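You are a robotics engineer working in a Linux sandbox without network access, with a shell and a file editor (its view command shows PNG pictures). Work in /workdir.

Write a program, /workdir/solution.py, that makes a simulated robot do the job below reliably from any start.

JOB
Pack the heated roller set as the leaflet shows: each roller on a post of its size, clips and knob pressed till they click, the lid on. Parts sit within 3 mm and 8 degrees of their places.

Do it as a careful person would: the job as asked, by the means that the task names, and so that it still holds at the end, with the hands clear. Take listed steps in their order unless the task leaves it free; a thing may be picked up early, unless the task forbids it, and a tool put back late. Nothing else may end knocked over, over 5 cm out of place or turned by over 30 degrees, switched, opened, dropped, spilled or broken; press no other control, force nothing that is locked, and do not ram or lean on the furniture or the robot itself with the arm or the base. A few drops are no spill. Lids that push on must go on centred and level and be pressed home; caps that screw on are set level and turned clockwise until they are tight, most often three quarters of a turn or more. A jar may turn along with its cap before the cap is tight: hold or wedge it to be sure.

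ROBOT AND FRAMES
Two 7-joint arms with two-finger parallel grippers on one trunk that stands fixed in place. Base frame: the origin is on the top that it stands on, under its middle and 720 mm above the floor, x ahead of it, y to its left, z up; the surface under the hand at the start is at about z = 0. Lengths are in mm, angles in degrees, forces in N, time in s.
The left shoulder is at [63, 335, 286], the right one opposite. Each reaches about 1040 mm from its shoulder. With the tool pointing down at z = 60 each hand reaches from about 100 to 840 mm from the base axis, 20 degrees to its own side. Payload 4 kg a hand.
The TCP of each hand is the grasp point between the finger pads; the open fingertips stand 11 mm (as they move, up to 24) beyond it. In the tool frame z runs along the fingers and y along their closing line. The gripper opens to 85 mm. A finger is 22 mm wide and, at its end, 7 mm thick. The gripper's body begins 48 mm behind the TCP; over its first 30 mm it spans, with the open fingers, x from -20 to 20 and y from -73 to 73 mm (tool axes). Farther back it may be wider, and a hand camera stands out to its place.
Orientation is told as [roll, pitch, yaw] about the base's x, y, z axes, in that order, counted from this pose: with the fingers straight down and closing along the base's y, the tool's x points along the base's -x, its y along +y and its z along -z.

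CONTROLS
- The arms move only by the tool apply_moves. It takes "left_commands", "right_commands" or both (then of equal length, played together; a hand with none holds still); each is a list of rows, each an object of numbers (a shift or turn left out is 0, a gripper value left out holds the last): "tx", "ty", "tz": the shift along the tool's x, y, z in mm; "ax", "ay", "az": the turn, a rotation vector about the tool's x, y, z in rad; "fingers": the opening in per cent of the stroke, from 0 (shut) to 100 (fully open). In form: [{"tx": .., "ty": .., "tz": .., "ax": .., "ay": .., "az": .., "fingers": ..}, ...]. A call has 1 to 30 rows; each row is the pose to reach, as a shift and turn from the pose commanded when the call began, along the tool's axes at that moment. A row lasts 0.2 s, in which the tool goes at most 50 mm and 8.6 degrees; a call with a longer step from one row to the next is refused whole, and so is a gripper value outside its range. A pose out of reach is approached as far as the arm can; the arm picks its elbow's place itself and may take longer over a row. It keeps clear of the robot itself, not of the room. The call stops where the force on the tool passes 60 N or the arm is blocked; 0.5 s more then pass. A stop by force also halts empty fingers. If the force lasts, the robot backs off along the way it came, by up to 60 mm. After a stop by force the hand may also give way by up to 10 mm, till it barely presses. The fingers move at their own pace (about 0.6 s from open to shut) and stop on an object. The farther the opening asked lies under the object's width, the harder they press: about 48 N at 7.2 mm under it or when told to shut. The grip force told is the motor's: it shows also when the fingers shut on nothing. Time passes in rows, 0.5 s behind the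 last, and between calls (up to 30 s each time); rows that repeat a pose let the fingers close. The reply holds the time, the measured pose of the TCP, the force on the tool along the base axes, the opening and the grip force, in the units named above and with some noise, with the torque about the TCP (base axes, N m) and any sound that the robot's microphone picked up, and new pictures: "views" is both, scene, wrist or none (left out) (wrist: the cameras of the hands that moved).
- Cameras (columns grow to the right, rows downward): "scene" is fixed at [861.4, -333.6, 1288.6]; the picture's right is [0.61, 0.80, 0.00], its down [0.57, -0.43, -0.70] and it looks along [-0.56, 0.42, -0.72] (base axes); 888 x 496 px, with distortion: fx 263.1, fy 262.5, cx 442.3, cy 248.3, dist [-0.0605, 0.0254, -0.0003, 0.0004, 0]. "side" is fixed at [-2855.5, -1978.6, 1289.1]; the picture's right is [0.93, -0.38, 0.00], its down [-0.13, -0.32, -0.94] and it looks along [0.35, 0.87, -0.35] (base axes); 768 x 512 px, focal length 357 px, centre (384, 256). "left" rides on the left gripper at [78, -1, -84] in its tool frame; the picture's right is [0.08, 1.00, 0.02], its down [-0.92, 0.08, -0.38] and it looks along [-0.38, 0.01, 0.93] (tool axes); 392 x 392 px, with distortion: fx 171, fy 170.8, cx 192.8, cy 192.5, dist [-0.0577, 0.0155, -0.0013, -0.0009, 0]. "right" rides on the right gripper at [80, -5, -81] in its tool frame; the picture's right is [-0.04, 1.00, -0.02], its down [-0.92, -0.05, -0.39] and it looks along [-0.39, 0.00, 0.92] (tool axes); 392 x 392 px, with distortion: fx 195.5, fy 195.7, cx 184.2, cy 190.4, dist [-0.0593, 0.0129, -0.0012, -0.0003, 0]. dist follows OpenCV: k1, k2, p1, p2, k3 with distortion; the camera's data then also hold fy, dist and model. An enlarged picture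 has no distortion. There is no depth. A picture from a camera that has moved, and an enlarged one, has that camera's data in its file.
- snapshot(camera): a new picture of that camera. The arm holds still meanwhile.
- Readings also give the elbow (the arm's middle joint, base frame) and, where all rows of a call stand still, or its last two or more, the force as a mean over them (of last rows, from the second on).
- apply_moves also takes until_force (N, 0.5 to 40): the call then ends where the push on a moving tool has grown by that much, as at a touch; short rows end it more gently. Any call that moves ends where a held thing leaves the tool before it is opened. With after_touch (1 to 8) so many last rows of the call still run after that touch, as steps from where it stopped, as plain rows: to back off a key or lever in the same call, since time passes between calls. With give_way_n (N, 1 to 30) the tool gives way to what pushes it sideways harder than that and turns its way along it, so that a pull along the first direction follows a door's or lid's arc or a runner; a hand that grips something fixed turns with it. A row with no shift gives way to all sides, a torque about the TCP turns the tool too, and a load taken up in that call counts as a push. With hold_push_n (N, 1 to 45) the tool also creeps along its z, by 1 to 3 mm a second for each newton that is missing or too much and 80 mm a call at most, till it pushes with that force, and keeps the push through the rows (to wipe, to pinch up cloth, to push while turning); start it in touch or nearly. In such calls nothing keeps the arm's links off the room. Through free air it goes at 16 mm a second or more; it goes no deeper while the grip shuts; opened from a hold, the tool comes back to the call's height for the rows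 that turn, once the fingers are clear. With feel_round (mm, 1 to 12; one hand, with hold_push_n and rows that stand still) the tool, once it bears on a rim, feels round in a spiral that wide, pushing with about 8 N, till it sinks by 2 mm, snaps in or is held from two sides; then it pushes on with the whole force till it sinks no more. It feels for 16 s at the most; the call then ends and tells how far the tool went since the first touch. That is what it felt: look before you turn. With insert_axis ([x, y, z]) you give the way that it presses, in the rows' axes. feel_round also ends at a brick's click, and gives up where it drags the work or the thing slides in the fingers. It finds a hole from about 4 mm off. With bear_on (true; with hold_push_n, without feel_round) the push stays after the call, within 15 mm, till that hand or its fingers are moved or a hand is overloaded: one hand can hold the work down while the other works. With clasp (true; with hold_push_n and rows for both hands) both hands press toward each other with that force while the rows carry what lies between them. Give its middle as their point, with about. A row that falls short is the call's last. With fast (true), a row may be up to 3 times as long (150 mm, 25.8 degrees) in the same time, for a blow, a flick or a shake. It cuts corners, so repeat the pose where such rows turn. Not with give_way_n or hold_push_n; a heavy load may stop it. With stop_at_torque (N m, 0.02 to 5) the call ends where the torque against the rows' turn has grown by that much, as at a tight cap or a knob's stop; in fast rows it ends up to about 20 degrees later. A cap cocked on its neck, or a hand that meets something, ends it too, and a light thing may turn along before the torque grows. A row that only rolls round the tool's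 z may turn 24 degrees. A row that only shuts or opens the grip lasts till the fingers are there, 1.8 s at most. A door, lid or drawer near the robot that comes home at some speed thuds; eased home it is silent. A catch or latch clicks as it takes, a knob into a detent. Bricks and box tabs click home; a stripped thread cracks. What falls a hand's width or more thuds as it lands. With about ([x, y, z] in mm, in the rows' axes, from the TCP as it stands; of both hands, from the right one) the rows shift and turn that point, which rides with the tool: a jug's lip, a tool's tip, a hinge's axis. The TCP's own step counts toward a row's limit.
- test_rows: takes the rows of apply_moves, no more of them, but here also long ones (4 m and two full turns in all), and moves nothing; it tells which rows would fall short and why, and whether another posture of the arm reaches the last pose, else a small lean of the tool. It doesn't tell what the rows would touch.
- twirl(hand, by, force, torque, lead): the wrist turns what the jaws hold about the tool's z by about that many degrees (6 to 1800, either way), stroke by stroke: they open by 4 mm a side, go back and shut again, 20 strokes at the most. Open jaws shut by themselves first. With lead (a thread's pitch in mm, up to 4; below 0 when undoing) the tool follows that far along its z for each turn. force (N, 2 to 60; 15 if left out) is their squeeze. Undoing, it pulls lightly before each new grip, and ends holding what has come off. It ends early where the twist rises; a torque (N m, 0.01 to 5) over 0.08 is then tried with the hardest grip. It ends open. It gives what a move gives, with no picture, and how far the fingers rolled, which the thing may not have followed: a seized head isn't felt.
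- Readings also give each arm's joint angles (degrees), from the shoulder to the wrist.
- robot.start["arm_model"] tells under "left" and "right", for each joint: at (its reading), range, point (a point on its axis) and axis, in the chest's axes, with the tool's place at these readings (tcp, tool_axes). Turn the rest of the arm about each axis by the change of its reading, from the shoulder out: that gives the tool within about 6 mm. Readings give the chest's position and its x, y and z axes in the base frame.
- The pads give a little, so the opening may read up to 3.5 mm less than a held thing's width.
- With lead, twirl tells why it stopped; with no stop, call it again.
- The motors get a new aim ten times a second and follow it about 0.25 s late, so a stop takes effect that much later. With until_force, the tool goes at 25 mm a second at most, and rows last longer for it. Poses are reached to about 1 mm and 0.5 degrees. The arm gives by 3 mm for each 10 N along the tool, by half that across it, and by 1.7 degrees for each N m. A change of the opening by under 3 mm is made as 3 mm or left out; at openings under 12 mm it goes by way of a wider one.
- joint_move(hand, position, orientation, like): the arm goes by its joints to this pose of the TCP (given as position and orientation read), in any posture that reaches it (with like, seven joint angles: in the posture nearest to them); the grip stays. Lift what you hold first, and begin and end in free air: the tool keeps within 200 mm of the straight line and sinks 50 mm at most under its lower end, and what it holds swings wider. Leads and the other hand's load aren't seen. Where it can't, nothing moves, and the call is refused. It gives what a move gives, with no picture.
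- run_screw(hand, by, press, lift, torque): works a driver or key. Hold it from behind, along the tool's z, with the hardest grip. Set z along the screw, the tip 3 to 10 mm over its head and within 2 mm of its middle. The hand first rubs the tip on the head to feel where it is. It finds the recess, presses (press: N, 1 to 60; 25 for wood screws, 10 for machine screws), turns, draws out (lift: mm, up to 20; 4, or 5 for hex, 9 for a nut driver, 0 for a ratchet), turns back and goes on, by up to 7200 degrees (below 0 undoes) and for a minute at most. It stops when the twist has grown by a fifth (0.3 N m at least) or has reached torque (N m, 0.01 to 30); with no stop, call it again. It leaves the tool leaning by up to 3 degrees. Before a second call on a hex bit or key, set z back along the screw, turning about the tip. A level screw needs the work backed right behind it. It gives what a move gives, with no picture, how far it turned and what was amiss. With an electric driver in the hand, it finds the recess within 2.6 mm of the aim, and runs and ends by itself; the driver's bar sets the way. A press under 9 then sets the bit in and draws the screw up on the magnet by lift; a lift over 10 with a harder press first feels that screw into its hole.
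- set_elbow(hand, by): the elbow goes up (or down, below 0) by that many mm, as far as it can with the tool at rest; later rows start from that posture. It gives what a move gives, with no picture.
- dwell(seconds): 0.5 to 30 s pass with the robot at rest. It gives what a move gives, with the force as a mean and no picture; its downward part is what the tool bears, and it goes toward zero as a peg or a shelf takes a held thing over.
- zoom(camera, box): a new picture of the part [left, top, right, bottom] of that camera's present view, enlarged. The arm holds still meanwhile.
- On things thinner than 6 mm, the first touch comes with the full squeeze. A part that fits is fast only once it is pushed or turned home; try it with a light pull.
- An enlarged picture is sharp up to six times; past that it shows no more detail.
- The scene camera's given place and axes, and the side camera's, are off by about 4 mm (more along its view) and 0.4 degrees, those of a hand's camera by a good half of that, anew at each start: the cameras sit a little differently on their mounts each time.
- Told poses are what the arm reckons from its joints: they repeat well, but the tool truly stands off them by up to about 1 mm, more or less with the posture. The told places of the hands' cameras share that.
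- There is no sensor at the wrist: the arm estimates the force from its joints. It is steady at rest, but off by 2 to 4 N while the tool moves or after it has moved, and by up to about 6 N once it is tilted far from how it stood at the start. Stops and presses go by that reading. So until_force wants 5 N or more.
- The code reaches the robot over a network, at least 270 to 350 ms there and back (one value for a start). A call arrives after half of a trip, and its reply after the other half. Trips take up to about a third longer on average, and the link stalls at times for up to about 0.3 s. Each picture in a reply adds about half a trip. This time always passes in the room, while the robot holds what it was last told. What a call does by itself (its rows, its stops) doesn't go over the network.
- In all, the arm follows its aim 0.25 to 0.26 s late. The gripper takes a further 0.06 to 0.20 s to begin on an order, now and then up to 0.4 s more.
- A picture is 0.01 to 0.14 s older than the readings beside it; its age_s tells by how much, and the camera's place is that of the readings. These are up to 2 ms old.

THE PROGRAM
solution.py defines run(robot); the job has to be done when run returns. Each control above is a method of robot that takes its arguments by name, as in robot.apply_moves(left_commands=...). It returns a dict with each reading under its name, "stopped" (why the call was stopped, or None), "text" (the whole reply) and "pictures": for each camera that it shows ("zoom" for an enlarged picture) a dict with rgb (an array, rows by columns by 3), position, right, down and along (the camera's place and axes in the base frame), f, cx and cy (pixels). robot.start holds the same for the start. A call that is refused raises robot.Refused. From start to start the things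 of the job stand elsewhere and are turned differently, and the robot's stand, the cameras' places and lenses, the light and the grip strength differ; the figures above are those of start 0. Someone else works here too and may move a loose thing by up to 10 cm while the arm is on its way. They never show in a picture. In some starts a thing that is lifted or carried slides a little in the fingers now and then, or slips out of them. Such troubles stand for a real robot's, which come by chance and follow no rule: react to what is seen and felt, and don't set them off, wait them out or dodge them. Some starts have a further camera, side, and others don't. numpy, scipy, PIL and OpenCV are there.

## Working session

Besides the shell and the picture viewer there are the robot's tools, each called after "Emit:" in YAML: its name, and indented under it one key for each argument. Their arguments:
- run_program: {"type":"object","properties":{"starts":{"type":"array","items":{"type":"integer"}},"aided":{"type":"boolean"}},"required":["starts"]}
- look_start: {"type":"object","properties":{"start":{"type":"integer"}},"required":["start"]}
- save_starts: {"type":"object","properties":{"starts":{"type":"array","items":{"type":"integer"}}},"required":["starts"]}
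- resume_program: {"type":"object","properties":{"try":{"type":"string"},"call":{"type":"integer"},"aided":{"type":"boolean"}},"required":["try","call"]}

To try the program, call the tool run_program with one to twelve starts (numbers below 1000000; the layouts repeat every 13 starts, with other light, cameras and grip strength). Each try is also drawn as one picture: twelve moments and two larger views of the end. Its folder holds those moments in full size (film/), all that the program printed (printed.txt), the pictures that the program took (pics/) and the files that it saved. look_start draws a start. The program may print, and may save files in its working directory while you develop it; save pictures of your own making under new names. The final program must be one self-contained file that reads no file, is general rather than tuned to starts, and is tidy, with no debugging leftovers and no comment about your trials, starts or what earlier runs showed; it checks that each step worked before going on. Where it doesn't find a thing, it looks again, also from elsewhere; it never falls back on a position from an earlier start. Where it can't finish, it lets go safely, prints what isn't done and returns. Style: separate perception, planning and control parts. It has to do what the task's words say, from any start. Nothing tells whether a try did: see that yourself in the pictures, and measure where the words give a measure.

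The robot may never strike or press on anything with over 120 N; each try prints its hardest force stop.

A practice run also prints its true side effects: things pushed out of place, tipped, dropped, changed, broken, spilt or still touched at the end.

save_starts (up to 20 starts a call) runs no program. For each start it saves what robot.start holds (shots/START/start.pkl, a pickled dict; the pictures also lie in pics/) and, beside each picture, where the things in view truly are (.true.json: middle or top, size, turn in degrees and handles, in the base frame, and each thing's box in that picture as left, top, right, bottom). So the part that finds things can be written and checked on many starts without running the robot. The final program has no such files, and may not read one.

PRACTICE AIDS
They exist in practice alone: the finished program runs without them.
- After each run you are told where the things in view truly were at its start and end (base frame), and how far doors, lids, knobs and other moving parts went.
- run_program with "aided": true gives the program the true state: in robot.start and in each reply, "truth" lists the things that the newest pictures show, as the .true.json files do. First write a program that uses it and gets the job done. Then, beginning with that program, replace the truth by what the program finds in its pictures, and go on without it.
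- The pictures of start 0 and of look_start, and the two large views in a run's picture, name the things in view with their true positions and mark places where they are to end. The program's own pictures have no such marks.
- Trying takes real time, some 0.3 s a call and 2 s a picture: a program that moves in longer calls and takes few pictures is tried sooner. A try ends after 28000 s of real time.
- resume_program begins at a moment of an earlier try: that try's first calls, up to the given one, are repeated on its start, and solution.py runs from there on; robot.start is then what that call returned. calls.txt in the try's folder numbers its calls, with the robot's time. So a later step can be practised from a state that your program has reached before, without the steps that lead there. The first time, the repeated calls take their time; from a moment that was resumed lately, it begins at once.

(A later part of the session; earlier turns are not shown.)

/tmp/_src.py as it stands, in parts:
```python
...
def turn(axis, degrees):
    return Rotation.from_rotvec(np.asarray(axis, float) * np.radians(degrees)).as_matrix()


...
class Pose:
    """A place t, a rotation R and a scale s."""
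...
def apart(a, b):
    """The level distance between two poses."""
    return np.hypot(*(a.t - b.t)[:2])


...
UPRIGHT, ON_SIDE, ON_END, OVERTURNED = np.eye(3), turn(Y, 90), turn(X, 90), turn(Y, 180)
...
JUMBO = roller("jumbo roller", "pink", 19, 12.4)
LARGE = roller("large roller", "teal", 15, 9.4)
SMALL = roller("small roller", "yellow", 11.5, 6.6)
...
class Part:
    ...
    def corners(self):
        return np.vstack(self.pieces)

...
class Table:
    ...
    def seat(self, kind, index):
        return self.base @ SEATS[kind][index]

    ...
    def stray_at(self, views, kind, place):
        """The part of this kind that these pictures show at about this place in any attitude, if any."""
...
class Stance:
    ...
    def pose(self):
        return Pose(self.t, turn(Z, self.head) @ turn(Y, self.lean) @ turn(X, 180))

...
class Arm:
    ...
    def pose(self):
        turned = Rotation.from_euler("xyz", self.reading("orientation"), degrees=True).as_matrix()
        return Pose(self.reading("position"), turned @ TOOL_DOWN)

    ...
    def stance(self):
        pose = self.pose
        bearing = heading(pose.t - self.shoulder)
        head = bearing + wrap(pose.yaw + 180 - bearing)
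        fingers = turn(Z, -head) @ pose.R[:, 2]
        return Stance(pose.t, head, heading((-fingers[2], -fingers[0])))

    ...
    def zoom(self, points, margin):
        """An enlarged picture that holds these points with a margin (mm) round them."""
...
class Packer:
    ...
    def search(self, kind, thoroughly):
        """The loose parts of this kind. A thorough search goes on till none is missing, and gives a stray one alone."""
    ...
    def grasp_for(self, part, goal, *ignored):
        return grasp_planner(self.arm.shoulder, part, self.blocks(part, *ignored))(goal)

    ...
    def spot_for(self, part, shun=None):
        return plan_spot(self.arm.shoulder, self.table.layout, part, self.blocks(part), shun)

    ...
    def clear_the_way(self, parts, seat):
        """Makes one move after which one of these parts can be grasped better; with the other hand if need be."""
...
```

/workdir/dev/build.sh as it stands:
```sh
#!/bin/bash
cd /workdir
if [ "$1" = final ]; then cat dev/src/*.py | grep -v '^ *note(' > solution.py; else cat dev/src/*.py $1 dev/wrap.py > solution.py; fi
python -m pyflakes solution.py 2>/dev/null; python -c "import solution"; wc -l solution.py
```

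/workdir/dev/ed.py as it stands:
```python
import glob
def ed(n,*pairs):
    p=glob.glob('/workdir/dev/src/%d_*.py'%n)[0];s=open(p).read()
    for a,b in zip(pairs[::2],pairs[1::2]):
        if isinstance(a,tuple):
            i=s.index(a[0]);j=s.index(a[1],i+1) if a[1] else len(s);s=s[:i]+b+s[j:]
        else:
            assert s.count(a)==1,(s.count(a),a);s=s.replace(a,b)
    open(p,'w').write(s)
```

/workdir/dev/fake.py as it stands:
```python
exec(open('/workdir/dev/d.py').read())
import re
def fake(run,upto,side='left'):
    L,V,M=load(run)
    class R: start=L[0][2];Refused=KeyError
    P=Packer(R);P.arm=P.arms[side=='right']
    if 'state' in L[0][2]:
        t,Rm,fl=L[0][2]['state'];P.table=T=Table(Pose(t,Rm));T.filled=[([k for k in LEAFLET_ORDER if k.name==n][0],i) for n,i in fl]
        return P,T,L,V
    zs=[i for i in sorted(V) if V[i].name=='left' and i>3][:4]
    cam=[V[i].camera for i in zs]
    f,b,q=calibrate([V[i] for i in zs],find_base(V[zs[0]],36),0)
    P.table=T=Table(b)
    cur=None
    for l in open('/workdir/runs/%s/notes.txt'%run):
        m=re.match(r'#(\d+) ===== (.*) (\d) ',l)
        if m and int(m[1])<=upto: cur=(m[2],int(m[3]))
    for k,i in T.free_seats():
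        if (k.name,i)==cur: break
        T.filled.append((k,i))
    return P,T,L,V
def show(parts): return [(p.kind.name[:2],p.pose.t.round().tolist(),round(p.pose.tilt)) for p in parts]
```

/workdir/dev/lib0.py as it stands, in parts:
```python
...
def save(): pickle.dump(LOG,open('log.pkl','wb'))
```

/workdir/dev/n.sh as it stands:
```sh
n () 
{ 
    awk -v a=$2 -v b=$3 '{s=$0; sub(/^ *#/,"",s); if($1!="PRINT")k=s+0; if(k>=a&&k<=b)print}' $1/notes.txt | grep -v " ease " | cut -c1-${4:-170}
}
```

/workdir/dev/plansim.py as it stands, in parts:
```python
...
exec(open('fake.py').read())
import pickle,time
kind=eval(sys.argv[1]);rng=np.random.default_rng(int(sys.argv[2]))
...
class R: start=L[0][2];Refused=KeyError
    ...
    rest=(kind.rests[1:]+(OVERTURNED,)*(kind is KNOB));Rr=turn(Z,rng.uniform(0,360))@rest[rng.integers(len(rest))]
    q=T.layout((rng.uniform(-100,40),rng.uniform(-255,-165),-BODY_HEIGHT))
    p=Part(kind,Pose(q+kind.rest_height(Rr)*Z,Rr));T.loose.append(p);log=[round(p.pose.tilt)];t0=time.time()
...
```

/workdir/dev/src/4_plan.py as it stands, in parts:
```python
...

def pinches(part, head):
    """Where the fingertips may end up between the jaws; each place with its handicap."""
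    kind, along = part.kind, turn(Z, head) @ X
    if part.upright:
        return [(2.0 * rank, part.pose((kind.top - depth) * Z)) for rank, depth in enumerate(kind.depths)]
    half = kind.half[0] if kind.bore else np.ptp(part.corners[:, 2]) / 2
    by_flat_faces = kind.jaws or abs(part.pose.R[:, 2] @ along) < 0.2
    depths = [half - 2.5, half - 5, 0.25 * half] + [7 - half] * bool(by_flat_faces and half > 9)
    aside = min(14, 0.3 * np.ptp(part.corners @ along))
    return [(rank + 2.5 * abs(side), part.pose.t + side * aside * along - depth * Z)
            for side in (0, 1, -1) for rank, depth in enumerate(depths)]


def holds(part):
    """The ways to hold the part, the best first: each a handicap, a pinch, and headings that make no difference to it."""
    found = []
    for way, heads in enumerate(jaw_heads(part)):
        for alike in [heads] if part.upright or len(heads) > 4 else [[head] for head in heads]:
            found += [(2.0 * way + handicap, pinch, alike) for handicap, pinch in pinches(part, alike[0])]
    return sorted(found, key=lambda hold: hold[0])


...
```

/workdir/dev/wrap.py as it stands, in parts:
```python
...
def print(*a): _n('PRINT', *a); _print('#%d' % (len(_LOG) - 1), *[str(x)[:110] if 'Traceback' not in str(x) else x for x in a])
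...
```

```bash
cd /workdir/dev; PYTHONPATH=. python - <<'E'
from ed import ed
ed(4,"    elif held.kind.jaws and not isinstance(goal, Spot):","    elif held.kind.jaws and (goal.tilt > 45 or not isinstance(goal, Spot)):",
"    yaws = (0,) if abs(R[2, 2]) > 0.7 else (90, 0, 45, 135, -90, 180, -135, -45)[:4 if kind.bore else 8]\n",
"""    any_way_round = R[2, 2] > 0.7 or (R[2, 2] < -0.7 and not kind.jaws)
    yaws = (0,) if any_way_round else (90, 0, 45, 135, -90, 180, -135, -45)[:4 if kind.bore else 8]
""")
E
./build.sh; timeout 570 python plansim.py CLIP 2 | tail -5; timeout 200 python plansim.py CLIP 3;  tail -n +7 /tmp/a.txt
```

```text
2140 solution.py
022_start3 [309. 179.] False [180] 118
022_start6 [300. 147.] False [180] 94
022_start9 [391. 125.] True [90, ('r', [40, -200], 0)] 1
016_start10 [305. 146.] True [86, ('r', [100, -200], 90), ('r', [40, -200], 0)] 2
8 10
030_start26 [377. 162.] True [86, ('r', [40, -220], 0)] 1
030_start27 [295. 153.] True [86, ('r', [40, -200], 0)] 1
030_start28 [308. 185.] False [180] 115
022_start3 [309. 179.] True [90, ('l', [40, -200], 90), ('l', [40, -200], 0)] 144
022_start6 [300. 147.] True [90, ('l', [-20, -200], 90), ('l', [-20, -200], 0)] 122
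022_start9 [391. 125.] True [90, ('l', [-80, -200], 90), ('l', [-80, -200], 0)] 163
016_start10 [305. 146.] True [180, ('r', [120, -140], 180), ('r', [100, -200], 90), ('r', [120, -260], 90), ('r', [100, -200], 0)] 57
10 10
```

```bash
cd /workdir/dev; grep -n "\.rests" src/*.py; PYTHONPATH=. python - <<'E'
from ed import ed
ed(1,"(UPRIGHT, turn(Y, 86), ON_END, OVERTURNED)","(UPRIGHT, ON_END, turn(Y, 86), OVERTURNED)")
E
./build.sh; sed -i 's/^    q=T.layout((rng/    if os.environ.get("OVER"): Rr=turn(Z,rng.uniform(0,360))@OVERTURNED\n    q=T.layout((rng/; s/^import pickle,time/import pickle,time,os/' plansim.py;  OVER=1 timeout 570 python plansim.py CLIP 2
```

```text
src/3_parts.py:60:    for kind, rest in sorted(((k, r) for k in kinds for r in k.rests), key=lambda way: way[1] is not UPRIGHT):
src/4_plan.py:336:        R = kind.rests[int(part.pose.tilt > 135 and not kind.bore)]
2140 solution.py
030_start26 [377. 162.] True [180, ('r', [-20, -200], 90), ('r', [-20, -200], 0)] 3
030_start27 [295. 153.] True [180, ('r', [100, -200], 180), ('r', [40, -200], 90), ('r', [100, -200], 0)] 3
030_start28 [308. 185.] True [180, ('r', [120, -160], 90), ('r', [100, -200], 90), ('r', [120, -140], 0)] 6
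030_start31 [373. 169.] True [180, ('r', [-20, -200], 90), ('r', [-80, -200], 0)] 5
030_start34 [360. 207.] True [180, ('r', [-20, -200], 180), ('r', [-20, -200], 90), ('r', [-80, -200], 0)] 7
030_start38 [304. 132.] True [180, ('r', [100, -200], 180), ('r', [100, -200], 90), ('r', [100, -200], 0)] 4
022_start3 [309. 179.] True [180, ('r', [20, -200], 180), ('r', [20, -200], 90), ('r', [20, -200], 90), ('r', [20, -200], 0)] 24
022_start6 [300. 147.] True [180, ('r', [100, -200], 90), ('r', [100, -200], 0)] 2
022_start9 [391. 125.] True [180, ('r', [40, -200], 180), ('r', [-80, -200], 90), ('r', [120, -140], 0)] 18
016_start10 [305. 146.] True [180, ('r', [100, -200], 180), ('r', [100, -200], 90), ('r', [40, -200], 0)] 6
10 10
```

```bash
cd /workdir/dev; sed -n 50,80p src/3_parts.py; python mkresume.py 031_start31 428 left SMALL 3 | tail -2; ./build.sh dev/exp_r.py
```

```text
    if kind.bore and part.upright:
        merit += agreement(view, circle_edge(part.pose(kind.top * Z), part.pose.s * kind.bore), 1.5) - 0.4
    return merit


def match_blob(view, image, pixels, kinds, level, scale):
    """The part, resting on that level, that best explains these pixels, if any does; with its merit."""
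    hull = cv2.convexHull(pixels.astype(np.int32))[:, 0]
    blur = max(1.0, 1.2 / view.mm_per_pixel(view.on_level(hull, level)[0]))
    best = (0.0, None)
    for kind, rest in sorted(((k, r) for k in kinds for r in k.rests), key=lambda way: way[1] is not UPRIGHT):
        if rest is not UPRIGHT and best[0] > 2.6:
            break
        rim = view.on_level(hull, level + scale * kind.rest_height(rest))
        middle, reach = (rim.max(0) + rim.min(0)) / 2, np.minimum(np.ptp(rim, axis=0) / 2, 90)
        lying = abs(rest[2, 2]) < 0.5
        yaws = range(0, 360 if lying and not kind.bore else 180, 15 if lying or kind.jaws else 180)
        poses = [Pose(middle, turn(Z, a) @ rest, scale) for a in yaws]
        shifts = lattice(steps(reach[0], 3), steps(reach[1], 3))
        guess, score = best_match(view, image, lambda at: contour_probes(view, kind, at), poses, shifts)
        if score < (0.35 if kind is CLIP else 0.5):
            continue
        guesses = [guess] + (edge_search(view, kind, poses, shifts, blur)[:1] if kind is CLIP else [])
        rise = 0.0 if kind is KNOB else 2.0     # the knob is too small for its size in a picture to tell its height
        for guess in guesses:
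            part, quality = fit_part([view], Part(kind, guess), (3, 3, rise, 0, 0, 8 * (len(yaws) > 1)), 3.5)
            best = max(best, (merit_of(view, image, part, quality), part), key=lambda entry: entry[0])
    return best


def solid_likeness(view, colour, coarseness):
2159 solution.py
```

Emit:
resume_program:
  try: "031_start31"
  call: 428
  aided: true

```text
start 31: the program ran to its end; ended at 2062 s after 447 calls; force stops 0; side effects: none; picture: runs/032_start31/film.png
truly, at the start (base frame, mm): jumbo heated roller middle [270.0, 441.0, 40.0], turned 107.0 degrees; jumbo heated roller middle [361.0, 341.0, 40.0], turned -16.0 degrees; jumbo heated roller middle [393.0, 451.0, 40.0], turned 137.0 degrees; jumbo heated roller middle [463.0, 443.0, 40.0], turned 134.0 degrees; large heated roller middle [285.0, 351.0, 40.0], turned -176.0 degrees; large heated roller middle [344.0, 452.0, 40.0], turned 122.0 degrees; large heated roller middle [433.0, 343.0, 40.0], turned -22.0 degrees; large heated roller middle [486.0, 334.0, 40.0], turned -173.0 degrees; small heated roller middle [311.0, 394.0, 40.0], turned 34.0 degrees; small heated roller middle [376.0, 391.0, 40.0], turned -136.0 degrees; small heated roller middle [421.0, 390.0, 40.0], turned 153.0 degrees; small heated roller middle [459.0, 391.0, 40.0], turned -87.0 degrees; roller set lid middle [478.0, -221.0, 56.0], turned 94.0 degrees; butterfly clip middle [356.0, -135.0, 31.0], turned 94.0 degrees; butterfly clip middle [359.0, -183.0, 31.0], turned 93.0 degrees; butterfly clip middle [340.0, -226.0, 27.0], turned 90.0 degrees
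truly, at the end (base frame, mm): jumbo heated roller middle [412.0, 202.0, 76.0], turned 81.0 degrees; jumbo heated roller middle [425.0, 90.0, 76.0], turned -22.0 degrees; jumbo heated roller middle [407.0, 257.0, 76.0], turned -109.0 degrees; jumbo heated roller middle [418.0, 146.0, 76.0], turned 116.0 degrees; large heated roller middle [362.0, 196.0, 76.0], turned -176.0 degrees; large heated roller middle [336.0, 386.0, 40.0], turned -22.0 degrees; large heated roller middle [369.0, 140.0, 76.0], turned -1.0 degrees; large heated roller middle [375.0, 85.0, 76.0], turned -153.0 degrees; small heated roller middle [331.0, 80.0, 76.0], turned 35.0 degrees; small heated roller middle [379.0, 239.0, 57.0], turned -177.0 degrees; small heated roller middle [325.0, 136.0, 76.0], turned 155.0 degrees; small heated roller middle [319.0, 191.0, 76.0], turned -84.0 degrees; roller set lid middle [478.0, -221.0, 56.0], turned 94.0 degrees; butterfly clip middle [356.0, -135.0, 31.0], turned 94.0 degrees; butterfly clip middle [360.0, -182.0, 31.0], turned 93.0 degrees; butterfly clip middle [340.0, -226.0, 27.0], turned 90.0 degrees
#80 Setback with the small roller: there is no room to move the small roller
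#119 Setback with the large roller: something is in the way over the large roller's place
#145 Setback with the large roller: something is in the way over the large roller's place
#197 Setback with the large roller: the large roller does not go into its place
#246 Setback with the large roller: the large roller does not go into its place
#293 Setback with the large roller: the large roller does not go into its place
#340 Setback with the large roller: the large roller does not go into its place
#390 Setback with the large roller: the large roller does not go into its place
#438 Setback with the large roller: the large roller does not go into its place
#438 result False
```

```bash
cd /workdir/runs; . ../dev/n.sh; n 032_start31 0 150 170 | grep -v "felt\|held\|base\|drift"; ls 032_start31/pics | sed -n 1,60p | tr '\n' ' '
```

```text
#2 mount
#2 mount
#6 survey 
#9 survey kn cl cl cl li
#9 ===== small roller 3 865.0
#13 survey kn cl cl cl li
#19 stray small roller [382.11 267.89  81.48] [ 0.05 -0.1   0.99] 1.418 | vs truth [ 0.11 -0.11 -0.52] -131.0 6
#27 stray small roller [382.11 267.87  82.02] [ 0.05 -0.1   0.99] 1.088 | vs truth [ 0.11 -0.13  0.02] -131.0 6
#30 survey kn cl cl cl sm la li
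#36 stray large roller [360.91 251.61  76.44] [0.02 0.02 1.  ] 1.246 | vs truth [-1.09 -0.39  0.44] 17.0 180
#36 aside large roller [360.91 251.61  76.44] 1.634 [355.69 387.97  40.74] 0.0
#38 take large roller [360.89 251.62  76.35] [-0.02  0.01 -0.1 ] 59.247 1.634 0.745 grasp 40.0 0 15.329 | vs truth [-1.11 -0.38  0.35] 17.0 180
#41 gripped -2.24 35.1 [ 3.7 -0.4  2.6]
#49 survey la kn cl cl cl sm li
#55 stray small roller [381.69 260.73  78.18] [-0.01 -0.33  0.94] 1.382 | vs truth [-0.31 -0.27  0.18] -130.0 20
#57 survey la kn cl cl cl sm ju li
#63 stray jumbo roller [410.93 256.42  75.92] [0.01 0.   1.  ] 1.389 | vs truth [-0.07 -0.58 -0.08] -122.0 180
#63 aside jumbo roller [410.93 256.42  75.92] 0.74 [271.18 441.42  40.74] 0.0
#65 take jumbo roller [410.95 256.38  75.97] [ 0.02 -0.04  0.05] -229.96 0.74 0.87 grasp 0.0 8 10.358 | vs truth [-0.05 -0.62 -0.03] -122.0 180
#68 gripped -1.299 35.2 [ 0.1 -0.6  2. ]
#80 stray small roller [381.48 260.57  78.19] [-0.01 -0.36  0.93] 1.38 | vs truth [-0.52  0.57  0.19] -122.0 21
PRINT Setback with the small roller: there is no room to move the small roller
#80 ===== jumbo roller 3 1017.6
#87 survey ju la kn cl cl cl sm_ li
#93 take jumbo roller [272.35 442.3   40.23] [ 0.   -0.01  0.08] 0.0 0.0 0.875 grasp 0.0 8 11.358 | vs truth [0.35 0.3  0.23] -122.0 180
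#96 gripped -1.264 35.4 [1.1 0.1 1.7]
#101 place 0.0 8.319 [411.71 256.53  76.5 ]
#106 seated? 0.875 1.0
#106 fits? jumbo roller [-0.49 -0.5  -0.9 ] 0.0 -0.0 -0.905
#106 ===== large roller 3 1066.7
#108 survey la kn cl cl cl sm_ li
#112 take large roller [357.68 388.47  39.55] [-0.05 -0.1  -1.1 ] -0.0 0.0 0.875 grasp 0.0 0 10.511 | vs truth [-0.32  0.47 -0.45] -22.0 180
#115 gripped -2.271 34.9 [-0.5 -0.9  1.6]
   #119 1093s stopped in row 5 (left hand): the force on the tool changed by as much as was asked; the commanded pose now lies on the row's line, as far along as the tool
PRINT Setback with the large roller: something is in the way over the large roller's place
#119 ===== large roller 3 1093.0
#132 survey la kn cl cl cl sm_ li
#138 take large roller [355.26 388.16  39.68] [-0.03 -0.01 -0.71] 0.0 0.0 0.855 grasp 0.0 0 10.815 | vs truth [ 0.26  0.16 -0.32] -22.0 180
#141 gripped -2.271 35.3 [1.6 0.7 2.6]
   #145 1151s stopped in row 5 (left hand): the force on the tool changed by as much as was asked; the commanded pose now lies on the row's line, as far along as the tool
PRINT Setback with the large roller: something is in the way over the large roller's place
#145 ===== large roller 3 1150.8
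480_zoom.json 480_zoom.png 481_left.json 481_left.png 482_right.json 482_right.png 486_left.json 486_left.png 489_right.json 489_right.png 493_left.json 493_left.png 495_zoom.json 495_zoom.png 497_zoom.json 497_zoom.png 499_zoom.json 499_zoom.png 504_zoom.json 504_zoom.png 506_zoom.json 506_zoom.png 508_zoom.json 508_zoom.png 511_left.json 511_left.png 513_zoom.json 513_zoom.png 515_zoom.json 515_zoom.png 517_zoom.json 517_zoom.png 519_zoom.json 519_zoom.png 525_zoom.json 525_zoom.png 531_left.json 531_left.png 533_zoom.json 533_zoom.png 535_zoom.json 535_zoom.png 537_zoom.json 537_zoom.png 539_left.json 539_left.png 541_zoom.json 541_zoom.png 543_zoom.json 543_zoom.png 545_zoom.json 545_zoom.png 547_zoom.json 547_zoom.png 553_zoom.json 553_zoom.png 559_zoom.json 559_zoom.png 561_zoom.json 561_zoom.png 
```

```bash
cd /workdir/runs/032_start31/pics; python - <<'E'
from PIL import Image
fs=['495_zoom','499_zoom','533_zoom','559_zoom','561_zoom']
im=Image.new('RGB',(1500,300))
for i,f in enumerate(fs): im.paste(Image.open(f+'.png').resize((300,300)),(300*i,0))
im.save('/tmp/m.png')
E
```

```text
(no output)
```

View /tmp/m.png

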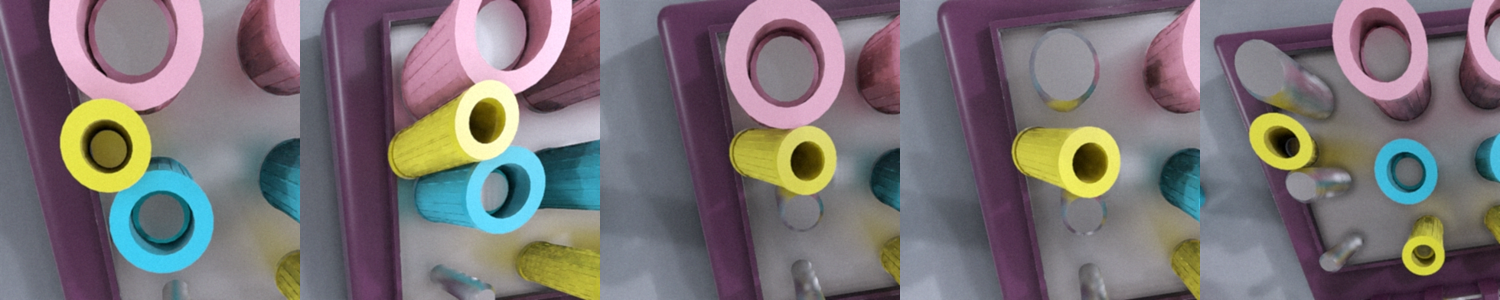

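```bash
cd /workdir/dev; PYTHONPATH=. python - <<'E'
from ed import ed
ed(4,"""    return [(rank + 2.5 * abs(side), part.pose.t + side * aside * along - depth * Z)
            for side in (0, 1, -1) for rank, depth in enumerate(depths)]
""","""    found = [(rank + 2.5 * abs(side), part.pose.t + side * aside * along - depth * Z)
             for side in (0, 1, -1) for rank, depth in enumerate(depths)]
    slope = part.pose.R[2, 2]
    if kind.bore and abs(slope) > 0.25:     # a leaning roller's upper end may stand out of what it leans on
        found += [(3.0 + rank, part.pose(np.sign(slope) * out * Z) - 4 * Z) for rank, out in enumerate((17, 24))]
    return found
""")
ed(3,"""        near = [seat for seat in self.filled
                if seat[0].bore and seat not in self.reopened and apart(self.seat(*seat), part.pose) < 45]
""","""        near = [seat for seat in self.filled if seat[0].bore and seat not in self.reopened and part in self.beside(*seat)]
""",'''    def unpack_beside(self, part):
''','''    def beside(self, kind, index):
        """The loose parts that lie next to this seat."""
        return [part for part in self.loose if apart(self.seat(kind, index), part.pose) < 45]

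    def unpack_beside(self, part):
''')
ed(6,'''        seat, parts, clicks = self.table.seat(kind, index), self.search(kind, thoroughly), self.clicks
''','''        seat, clicks = self.table.seat(kind, index), self.clicks
        if (kind, index) in self.table.reopened and self.table.beside(kind, index):
            return self.clear_the_way(self.table.beside(kind, index), seat)
        parts = self.search(kind, thoroughly)
''')
E
./build.sh dev/exp_r.py; cat > t18.py <<'E'
exec(open('fake.py').read())
import time
P,T,L,V=fake('032_start31',80,'left')
T.filled.remove((LARGE,3))
for calls in ((51,53,55),(76,78,80)):
    p=T.stray_at([V[j] for j in calls],SMALL,np.array([381,260,78.]));T.loose=[p];t=time.time()
    s=P.spot_for(p);g=s and P.grasp_for(p,s);print(p.pose.tilt,s and (s.t,s.tilt,g.stance,g.merit),time.time()-t)
    if (JUMBO,3) in T.filled: T.filled.remove((JUMBO,3))
E
python t18.py
```

```text
2169 solution.py
stray small roller [381.69 260.73  78.18] [-0.01 -0.33  0.94] 1.382
19.573479801594157 None 0.26027703285217285Traceback (most recent call last):
  File "/workdir/dev/t18.py", line 7, in <module>
    s=P.spot_for(p);g=s and P.grasp_for(p,s);print(p.pose.tilt,s and (s.t,s.tilt,g.stance,g.merit),time.time()-t)
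  File "/tmp/_src.py", line 1886, in spot_for
    return plan_spot(self.arm.shoulder, self.table.layout, part, self.blocks(part), shun)
                                                                 ~~~~~~~~~~~^^^^^^
  File "/tmp/_src.py", line 1650, in blocks
    fixed = base_blocks(table.base) + room_blocks(table.layout, without) + ridge + self.felt
                                      ~~~~~~~~~~~^^^^^^^^^^^^^^^^^^^^^^^
  File "/tmp/_src.py", line 1200, in room_blocks
    for x, _, z in (layout.inverse(part.corners).T for part in parts):
                   ^^^^^^^^^^^^^^^^^^^^^^^^^^^^^^^^^^^^^^^^^^^^^^^^^^
  File "/tmp/_src.py", line 1200, in <genexpr>
    for x, _, z in (layout.inverse(part.corners).T for part in parts):
                                   ^^^^^^^^^^^^
AttributeError: 'NoneType' object has no attribute 'corners'
```

```bash
cd /workdir/dev; PYTHONPATH=. python - <<'E'
f='src/4_plan.py';s=open(f).read()
i=s.index('def pinches');j=s.index('def holds')
s=s[:i]+'''def pinches(part, head):
    """Where the fingertips may end up between the jaws; each place with its handicap."""
    kind, along, slope = part.kind, turn(Z, head) @ X, part.pose.R[2, 2]
    upper_end = []
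    if kind.bore and 0.25 < abs(slope) < 0.997:     # a leaning roller may stand out of what it leans on
        upper_end = [(3.0 + rank, part.pose(np.sign(slope) * out * Z) - 4 * Z) for rank, out in enumerate((17, 24))]
    if part.upright:
        return upper_end + [(2.0 * rank, part.pose((kind.top - depth) * Z)) for rank, depth in enumerate(kind.depths)]
    half = kind.half[0] if kind.bore else np.ptp(part.corners[:, 2]) / 2
    by_flat_faces = kind.jaws or abs(part.pose.R[:, 2] @ along) < 0.2
    depths = [half - 2.5, half - 5, 0.25 * half] + [7 - half] * bool(by_flat_faces and half > 9)
    aside = min(14, 0.3 * np.ptp(part.corners @ along))
    return upper_end + [(rank + 2.5 * abs(side), part.pose.t + side * aside * along - depth * Z)
                        for side in (0, 1, -1) for rank, depth in enumerate(depths)]


'''+s[j:]
open(f,'w').write(s)
E
./build.sh dev/exp_r.py; sed -i 's/^    p=T.stray_at/    T.loose=[];p=T.stray_at/' t18.py; python t18.py
```

```text
2168 solution.py
stray small roller [381.69 260.73  78.18] [-0.01 -0.33  0.94] 1.382
19.573479801594157 None 0.29343509674072266
stray small roller [381.48 260.57  78.19] [-0.01 -0.36  0.93] 1.38
21.051936141823813 (array([410.62, -49.05,  40.74]), np.float64(0.0), Stance(t=array([381.25, 251.95, 120.78]), head=np.float64(88.44892716933754), lean=0), np.float64(9.088605438200695)) 0.5552234649658203
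```

Emit:
resume_program:
  try: "031_start31"
  call: 428
  aided: true

```text
start 31: the program ran to its end; ended at 1275 s after 187 calls; force stops 0; side effects: none; picture: runs/033_start31/film.png
truly, at the start (base frame, mm): jumbo heated roller middle [270.0, 441.0, 40.0], turned 107.0 degrees; jumbo heated roller middle [361.0, 341.0, 40.0], turned -16.0 degrees; jumbo heated roller middle [393.0, 451.0, 40.0], turned 137.0 degrees; jumbo heated roller middle [463.0, 443.0, 40.0], turned 134.0 degrees; large heated roller middle [285.0, 351.0, 40.0], turned -176.0 degrees; large heated roller middle [344.0, 452.0, 40.0], turned 122.0 degrees; large heated roller middle [433.0, 343.0, 40.0], turned -22.0 degrees; large heated roller middle [486.0, 334.0, 40.0], turned -173.0 degrees; small heated roller middle [311.0, 394.0, 40.0], turned 34.0 degrees; small heated roller middle [376.0, 391.0, 40.0], turned -136.0 degrees; small heated roller middle [421.0, 390.0, 40.0], turned 153.0 degrees; small heated roller middle [459.0, 391.0, 40.0], turned -87.0 degrees; roller set lid middle [478.0, -221.0, 56.0], turned 94.0 degrees; butterfly clip middle [356.0, -135.0, 31.0], turned 94.0 degrees; butterfly clip middle [359.0, -183.0, 31.0], turned 93.0 degrees; butterfly clip middle [340.0, -226.0, 27.0], turned 90.0 degrees
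truly, at the end (base frame, mm): jumbo heated roller middle [416.0, 200.0, 76.0], turned 79.0 degrees; jumbo heated roller middle [425.0, 89.0, 76.0], turned -24.0 degrees; jumbo heated roller middle [271.0, 441.0, 40.0], turned -120.0 degrees; jumbo heated roller middle [421.0, 145.0, 76.0], turned 115.0 degrees; large heated roller middle [366.0, 196.0, 76.0], turned -174.0 degrees; large heated roller middle [359.0, 387.0, 40.0], turned -22.0 degrees; large heated roller middle [371.0, 140.0, 76.0], turned -2.0 degrees; large heated roller middle [375.0, 84.0, 76.0], turned -154.0 degrees; small heated roller middle [331.0, 81.0, 76.0], turned 33.0 degrees; small heated roller middle [387.0, 238.0, 57.0], turned -175.0 degrees; small heated roller middle [327.0, 137.0, 76.0], turned 154.0 degrees; small heated roller middle [322.0, 193.0, 76.0], turned -86.0 degrees; roller set lid middle [478.0, -221.0, 56.0], turned 94.0 degrees; butterfly clip middle [356.0, -135.0, 31.0], turned 94.0 degrees; butterfly clip middle [359.0, -183.0, 31.0], turned 93.0 degrees; butterfly clip middle [340.0, -226.0, 27.0], turned 90.0 degrees
#83 Setback with the small roller: there is no room to move the small roller
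#95 Setback with the jumbo roller: there is no room to move the small roller
#106 Setback with the jumbo roller: there is no room to move the small roller
#117 Setback with the jumbo roller: there is no room to move the small roller
#128 Setback with the jumbo roller: there is no room to move the small roller
#139 Setback with the jumbo roller: there is no room to move the small roller
#150 Setback with the jumbo roller: there is no room to move the small roller
#161 Setback with the jumbo roller: there is no room to move the small roller
#172 Setback with the jumbo roller: there is no room to move the small roller
#184 Setback with the jumbo roller: there is no room to move the small roller
#184 result False
```

```bash
cd /workdir/runs; . ../dev/n.sh; n 033_start31 40 96 170 | grep -v "felt\|held\|drift"; cd 033_start31/pics; python - <<'E'
from PIL import Image
import glob
fs=sorted(glob.glob('*zoom.png'))
fs=[f for f in fs if 552<=int(f[:3])<=580][:5]
print(fs)
im=Image.new('RGB',(1500,300))
for i,f in enumerate(fs): im.paste(Image.open(f).resize((300,300)),(300*i,0))
im.save('/tmp/m.png')
E
```

```text
#41 gripped -2.291 31.8 [-1.4 -1.2  0.9]
#49 survey la kn cl cl cl sm li
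#55 stray small roller [381.28 260.17  78.16] [-0.01 -0.32  0.95] 1.313 | vs truth [0.28 0.17 0.16] -139.0 18
#57 survey la kn cl cl cl sm ju li
#63 stray jumbo roller [410.93 256.38  76.11] [-0.  0.  1.] 1.146 | vs truth [-0.07  0.38  0.11] -121.0 180
#63 aside jumbo roller [410.93 256.38  76.11] 0.176 [271.18 441.42  40.74] 0.0
#65 take jumbo roller [410.98 256.38  76.29] [0.05 0.   0.18] -251.689 0.176 0.86 grasp 0.0 8 10.271 | vs truth [-0.02  0.38  0.29] -121.0 180
#68 gripped -1.296 35.6 [ 0.6 -0.4  1.1]
#77 survey ju la kn cl cl cl li
#83 stray small roller [387.31 237.98  56.78] [-0.08  1.   -0.  ] 1.148 | vs truth [ 0.31 -0.02 -0.22] -175.0 90
PRINT Setback with the small roller: there is no room to move the small roller
#83 ===== jumbo roller 3 1023.2
#87 base [0.41 0.   0.6 ] 0.172 0.936
#95 stray small roller [387.32 237.81  56.37] [-0.08  1.   -0.  ] 1.227 | vs truth [ 0.32 -0.19 -0.63] -175.0 90
PRINT Setback with the jumbo roller: there is no room to move the small roller
#95 ===== jumbo roller 3 1051.4
['554_zoom.png', '563_zoom.png', '565_zoom.png', '567_zoom.png', '575_zoom.png']
```

View /tmp/m.png

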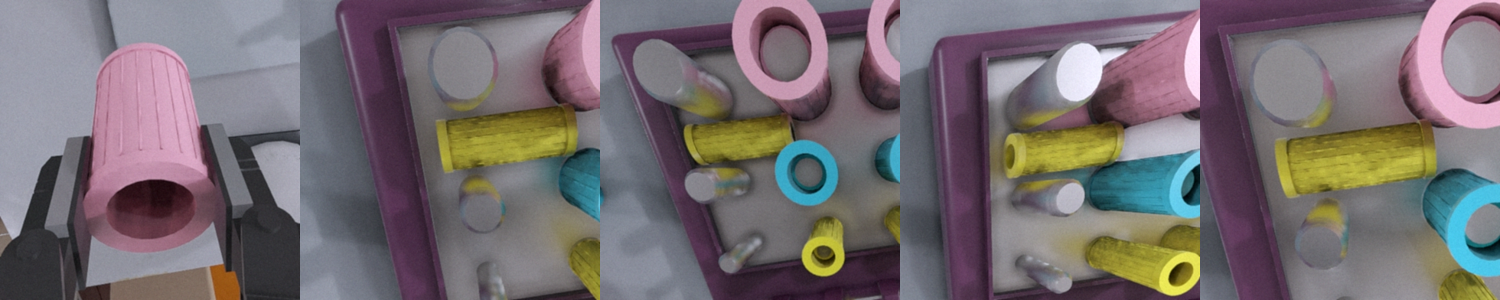

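```bash
cd /workdir/dev; sed -i 's/apart(self.seat(kind, index), part.pose) < 45\]/apart(self.seat(kind, index), part.pose) < 70]/' src/3_parts.py; ./build.sh dev/exp_r.py; cat > t18.py <<'E'
exec(open('fake.py').read())
import time
P,T,L,V=fake('033_start31',80,'left')
full=list(T.filled)
for kind,x in ((SMALL,18.5),(SMALL,-28.5),(LARGE,-28.5)):
  for y in (72,56,42,28,14,0):
    T.filled=[s for s in full if kind is SMALL or s[0] is not SMALL];T.reopened=[]
    p=Part(kind,T.base@Pose(np.array([x,y,kind.half[0]]),ON_END));T.loose=[p];t=time.time();n=0
    while True:
        s=P.spot_for(p)
        if s or not T.unpack_beside(p): break
        T.loose=[p];n+=1
    g=s and P.grasp_for(p,s);print(kind.name,x,y,n,s and (round(s.tilt),round(g.stance.head),g.stance.lean,round(g.width),round(g.merit,1)),round(time.time()-t))
E
python t18.py
```

```text
2168 solution.py
small roller 18.5 72 4 (90, 5, 0, 60, np.float64(8.3)) 4
small roller 18.5 56 4 (90, 5, 0, 60, np.float64(6.6)) 4
small roller 18.5 42 4 (90, 5, 0, 60, np.float64(6.0)) 4
small roller 18.5 28 4 (90, 5, -16, 60, np.float64(1.1)) 5
small roller 18.5 14 4 (90, 5, 0, 60, np.float64(6.0)) 5
small roller 18.5 0 4 (90, 5, 0, 60, np.float64(6.6)) 5
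small roller -28.5 72 3 (90, 5, 0, 60, np.float64(8.3)) 3
small roller -28.5 56 3 (90, 5, 0, 60, np.float64(8.7)) 3
small roller -28.5 42 3 (90, 5, 0, 60, np.float64(6.0)) 4
small roller -28.5 28 3 (90, 5, -8, 60, np.float64(3.1)) 4
small roller -28.5 14 4 (90, 5, 0, 60, np.float64(6.0)) 5
small roller -28.5 0 4 (90, 5, 0, 60, np.float64(8.7)) 5
large roller -28.5 72 2 (90, 5, 0, 60, np.float64(8.3)) 2
large roller -28.5 56 2 (90, 5, 0, 60, np.float64(9.4)) 2
large roller -28.5 42 2 (90, 5, 0, 60, np.float64(7.8)) 3
large roller -28.5 28 0 (90, 5, 0, 60, np.float64(7.0)) 1
large roller -28.5 14 2 (90, 5, 0, 60, np.float64(7.8)) 3
large roller -28.5 0 2 (90, 5, 0, 60, np.float64(9.4)) 2
```

Emit:
resume_program:
  try: "031_start31"
  call: 428
  aided: true

```text
start 31: the program ran to its end; ended at 1407 s after 266 calls; force stops 0; side effects: none; picture: runs/034_start31/film.png
truly, at the start (base frame, mm): jumbo heated roller middle [270.0, 441.0, 40.0], turned 107.0 degrees; jumbo heated roller middle [361.0, 341.0, 40.0], turned -16.0 degrees; jumbo heated roller middle [393.0, 451.0, 40.0], turned 137.0 degrees; jumbo heated roller middle [463.0, 443.0, 40.0], turned 134.0 degrees; large heated roller middle [285.0, 351.0, 40.0], turned -176.0 degrees; large heated roller middle [344.0, 452.0, 40.0], turned 122.0 degrees; large heated roller middle [433.0, 343.0, 40.0], turned -22.0 degrees; large heated roller middle [486.0, 334.0, 40.0], turned -173.0 degrees; small heated roller middle [311.0, 394.0, 40.0], turned 34.0 degrees; small heated roller middle [376.0, 391.0, 40.0], turned -136.0 degrees; small heated roller middle [421.0, 390.0, 40.0], turned 153.0 degrees; small heated roller middle [459.0, 391.0, 40.0], turned -87.0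 degrees; roller set lid middle [478.0, -221.0, 56.0], turned 94.0 degrees; butterfly clip middle [356.0, -135.0, 31.0], turned 94.0 degrees; butterfly clip middle [359.0, -183.0, 31.0], turned 93.0 degrees; butterfly clip middle [340.0, -226.0, 27.0], turned 90.0 degrees
truly, at the end (base frame, mm): jumbo heated roller middle [416.0, 201.0, 76.0], turned 81.0 degrees; jumbo heated roller middle [425.0, 89.0, 76.0], turned -24.0 degrees; jumbo heated roller middle [411.0, 256.0, 76.0], turned -149.0 degrees; jumbo heated roller middle [421.0, 145.0, 76.0], turned 115.0 degrees; large heated roller middle [362.0, 252.0, 76.0], turned -179.0 degrees; large heated roller middle [366.0, 196.0, 76.0], turned -23.0 degrees; large heated roller middle [371.0, 140.0, 76.0], turned -2.0 degrees; large heated roller middle [375.0, 84.0, 76.0], turned -154.0 degrees; small heated roller middle [331.0, 81.0, 76.0], turned 33.0 degrees; small heated roller middle [318.0, 249.0, 76.0], turned 86.0 degrees; small heated roller middle [327.0, 137.0, 76.0], turned 154.0 degrees; small heated roller middle [322.0, 193.0, 76.0], turned -86.0 degrees; roller set lid middle [478.0, -221.0, 56.0], turned 94.0 degrees; butterfly clip middle [356.0, -135.0, 31.0], turned 94.0 degrees; butterfly clip middle [359.0, -183.0, 31.0], turned 93.0 degrees; butterfly clip middle [340.0, -226.0, 27.0], turned 90.0 degrees
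#263 result True
```

```bash
cd /workdir/dev; python mkresume.py 031_start28 652 right KNOB 0 | tail -2; ./build.sh dev/exp_r.py
```

```text
2168 solution.py
```

Emit:
resume_program:
  try: "031_start28"
  call: 652
  aided: true

```text
start 28: the program ran to its end; ended at 2893 s after 623 calls; force stops 0; side effects: none; picture: runs/035_start28/film.png
truly, at the start (base frame, mm): jumbo heated roller middle [217.0, 439.0, 35.0], turned 169.0 degrees; jumbo heated roller middle [297.0, 357.0, 35.0], turned -168.0 degrees; jumbo heated roller middle [320.0, 465.0, 35.0], turned 168.0 degrees; jumbo heated roller middle [374.0, 475.0, 35.0], turned 32.0 degrees; large heated roller middle [218.0, 345.0, 35.0], turned -12.0 degrees; large heated roller middle [268.0, 440.0, 35.0], turned 163.0 degrees; large heated roller middle [353.0, 353.0, 35.0], turned 125.0 degrees; large heated roller middle [396.0, 345.0, 35.0], turned 154.0 degrees; small heated roller middle [200.0, 398.0, 35.0], turned 42.0 degrees; small heated roller middle [299.0, 413.0, 35.0], turned -164.0 degrees; small heated roller middle [335.0, 421.0, 35.0], turned -151.0 degrees; small heated roller middle [384.0, 407.0, 35.0], turned 143.0 degrees; roller set lid middle [428.0, -197.0, 51.0], turned 98.0 degrees; butterfly clip middle [278.0, -122.0, 22.0], turned 109.0 degrees; butterfly clip middle [309.0, -164.0, 26.0], turned 97.0 degrees; butterfly clip middle [300.0, -216.0, 22.0], turned 103.0 degrees
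truly, at the end (base frame, mm): jumbo heated roller middle [357.0, 167.0, 71.0], turned 98.0 degrees; jumbo heated roller middle [351.0, 223.0, 71.0], turned 117.0 degrees; jumbo heated roller middle [344.0, 278.0, 71.0], turned -2.0 degrees; jumbo heated roller middle [363.0, 111.0, 71.0], turned -39.0 degrees; large heated roller middle [294.0, 272.0, 71.0], turned -14.0 degrees; large heated roller middle [301.0, 217.0, 71.0], turned 161.0 degrees; large heated roller middle [308.0, 161.0, 71.0], turned 164.0 degrees; large heated roller middle [314.0, 105.0, 71.0], turned 155.0 degrees; small heated roller middle [251.0, 268.0, 71.0], turned 86.0 degrees; small heated roller middle [264.0, 156.0, 71.0], turned -162.0 degrees; small heated roller middle [257.0, 212.0, 71.0], turned -172.0 degrees; small heated roller middle [270.0, 100.0, 71.0], turned 142.0 degrees; roller set lid middle [476.0, -195.0, 51.0], turned 97.0 degrees; butterfly clip middle [211.0, 143.0, 64.0], turned 96.0 degrees; butterfly clip middle [196.0, 275.0, 64.0], turned 97.0 degrees; butterfly clip middle [201.0, 231.0, 64.0], turned 96.0 degrees
#58 Setback with the knob: the clip is out of reach
#120 Setback with the knob: the clip is out of reach
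#182 Setback with the knob: the clip is out of reach
#244 Setback with the knob: the clip is out of reach
#306 Setback with the knob: the clip is out of reach
#370 Setback with the knob: the clip is out of reach
#433 Setback with the knob: the clip is out of reach
#495 Setback with the knob: the clip is out of reach
#556 Setback with the knob: the clip is out of reach
#619 Setback with the knob: the clip is out of reach
#619 result False
```

```bash
cd /workdir/runs; . ../dev/n.sh; n 035_start28 0 122 170 | grep -v "felt\|drift"
```

```text
#1 mount
#1 mount
#5 survey 
#8 survey kn li
#8 ===== knob 0 1329.3
#10 survey kn li
#14 socket 0.501 1.0
#18 stray knob [ 342.22 -250.51   15.96] [-0.    0.02  1.  ] 1.482
#18 socket 0.499 1.0
#18 aside knob [ 342.22 -250.51   15.96] 178.943 [446.38  40.83  14.71] 180.0
#20 take knob [ 342.22 -250.54   14.21] [ 0.   -0.02 -1.75] 18.815 178.943 0.95 grasp 10.0 0 13.256
#23 gripped -0.49 34.7 [ 2.8  1.7 -0.2]
#25 held [ 0.01 -0.1  -1.01] [ 0.01 -0.   -0.01] 0.988
#33 pressed 25 0 [209.7 139.  103.8] [ 0.3 -6.9 24.4]
#34 pressed 35 0 [209.7 139.1 103.8] [ -0.7 -10.1  33.9]
#35 pressed 45 0 [209.7 139.3 103.7] [ -1.8 -13.9  45.1]
#42 pressed 25 0 [204.2 181.1 104.1] [-0.3 -7.4 24.4]
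#43 pressed 35 0 [204.3 181.2 104. ] [ -1.2 -11.   34.8]
#44 pressed 45 0 [204.3 181.3 103.9] [ -2.2 -14.9  45.3]
#51 pressed 25 0 [198.7 225.2 104. ] [-0.2 -7.4 24.9]
#52 pressed 35 0 [198.8 225.3 103.9] [ -1.3 -11.9  36.3]
#53 pressed 45 0 [198.8 225.4 103.8] [ -2.1 -15.2  44.3]
PRINT Setback with the knob: the clip is out of reach
#58 ===== knob 0 1444.1
#63 base [0.64 1.28 0.23] 0.014 0.914
#66 survey kn li
#68 socket 0.613 1.0
#72 stray knob [446.63  41.62  16.29] [ 0.01 -0.02  1.  ] 1.496
#72 socket 0.612 1.0
#74 survey kn li
#76 socket 0.621 1.0
#80 stray knob [446.63  41.52  16.38] [0.01 0.   1.  ] 1.487
#80 socket 0.618 1.0
#80 aside knob [446.63  41.52  16.38] 179.215 [443.92  60.68  14.71] 180.0
#82 take knob [446.64  41.5   13.85] [ 0.01 -0.01 -2.53] 74.554 179.215 0.975 grasp -10.0 0 15.598
#85 gripped -0.474 35.1 [1.7 1.9 0.6]
#87 held [-0.03 -0.17 -0.04] [ 0.01 -0.02  0.01] 0.922
#94 pressed 25 0 [210.  139.3 104. ] [-0.8 -4.  24.8]
#95 pressed 35 0 [210.  139.5 103.9] [-1.7 -7.2 34.2]
#96 pressed 45 0 [210.1 139.6 103.8] [ -2.7 -10.9  45.3]
#103 pressed 25 0 [204.8 182.6 104. ] [-1.3 -6.5 25.2]
#104 pressed 35 0 [204.7 182.6 103.9] [-1.4 -8.7 35.1]
#105 pressed 45 0 [204.7 182.8 103.8] [ -2.1 -11.8  43.9]
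#113 pressed 25 0 [199.4 226.2 104. ] [ 0.1 -8.3 26.5]
#114 pressed 35 0 [199.4 226.4 104. ] [ -0.6 -11.8  34.6]
#115 pressed 45 0 [199.4 226.5 103.9] [ -1.6 -15.9  45.8]
PRINT Setback with the knob: the clip is out of reach
#120 ===== knob 0 1603.2
```

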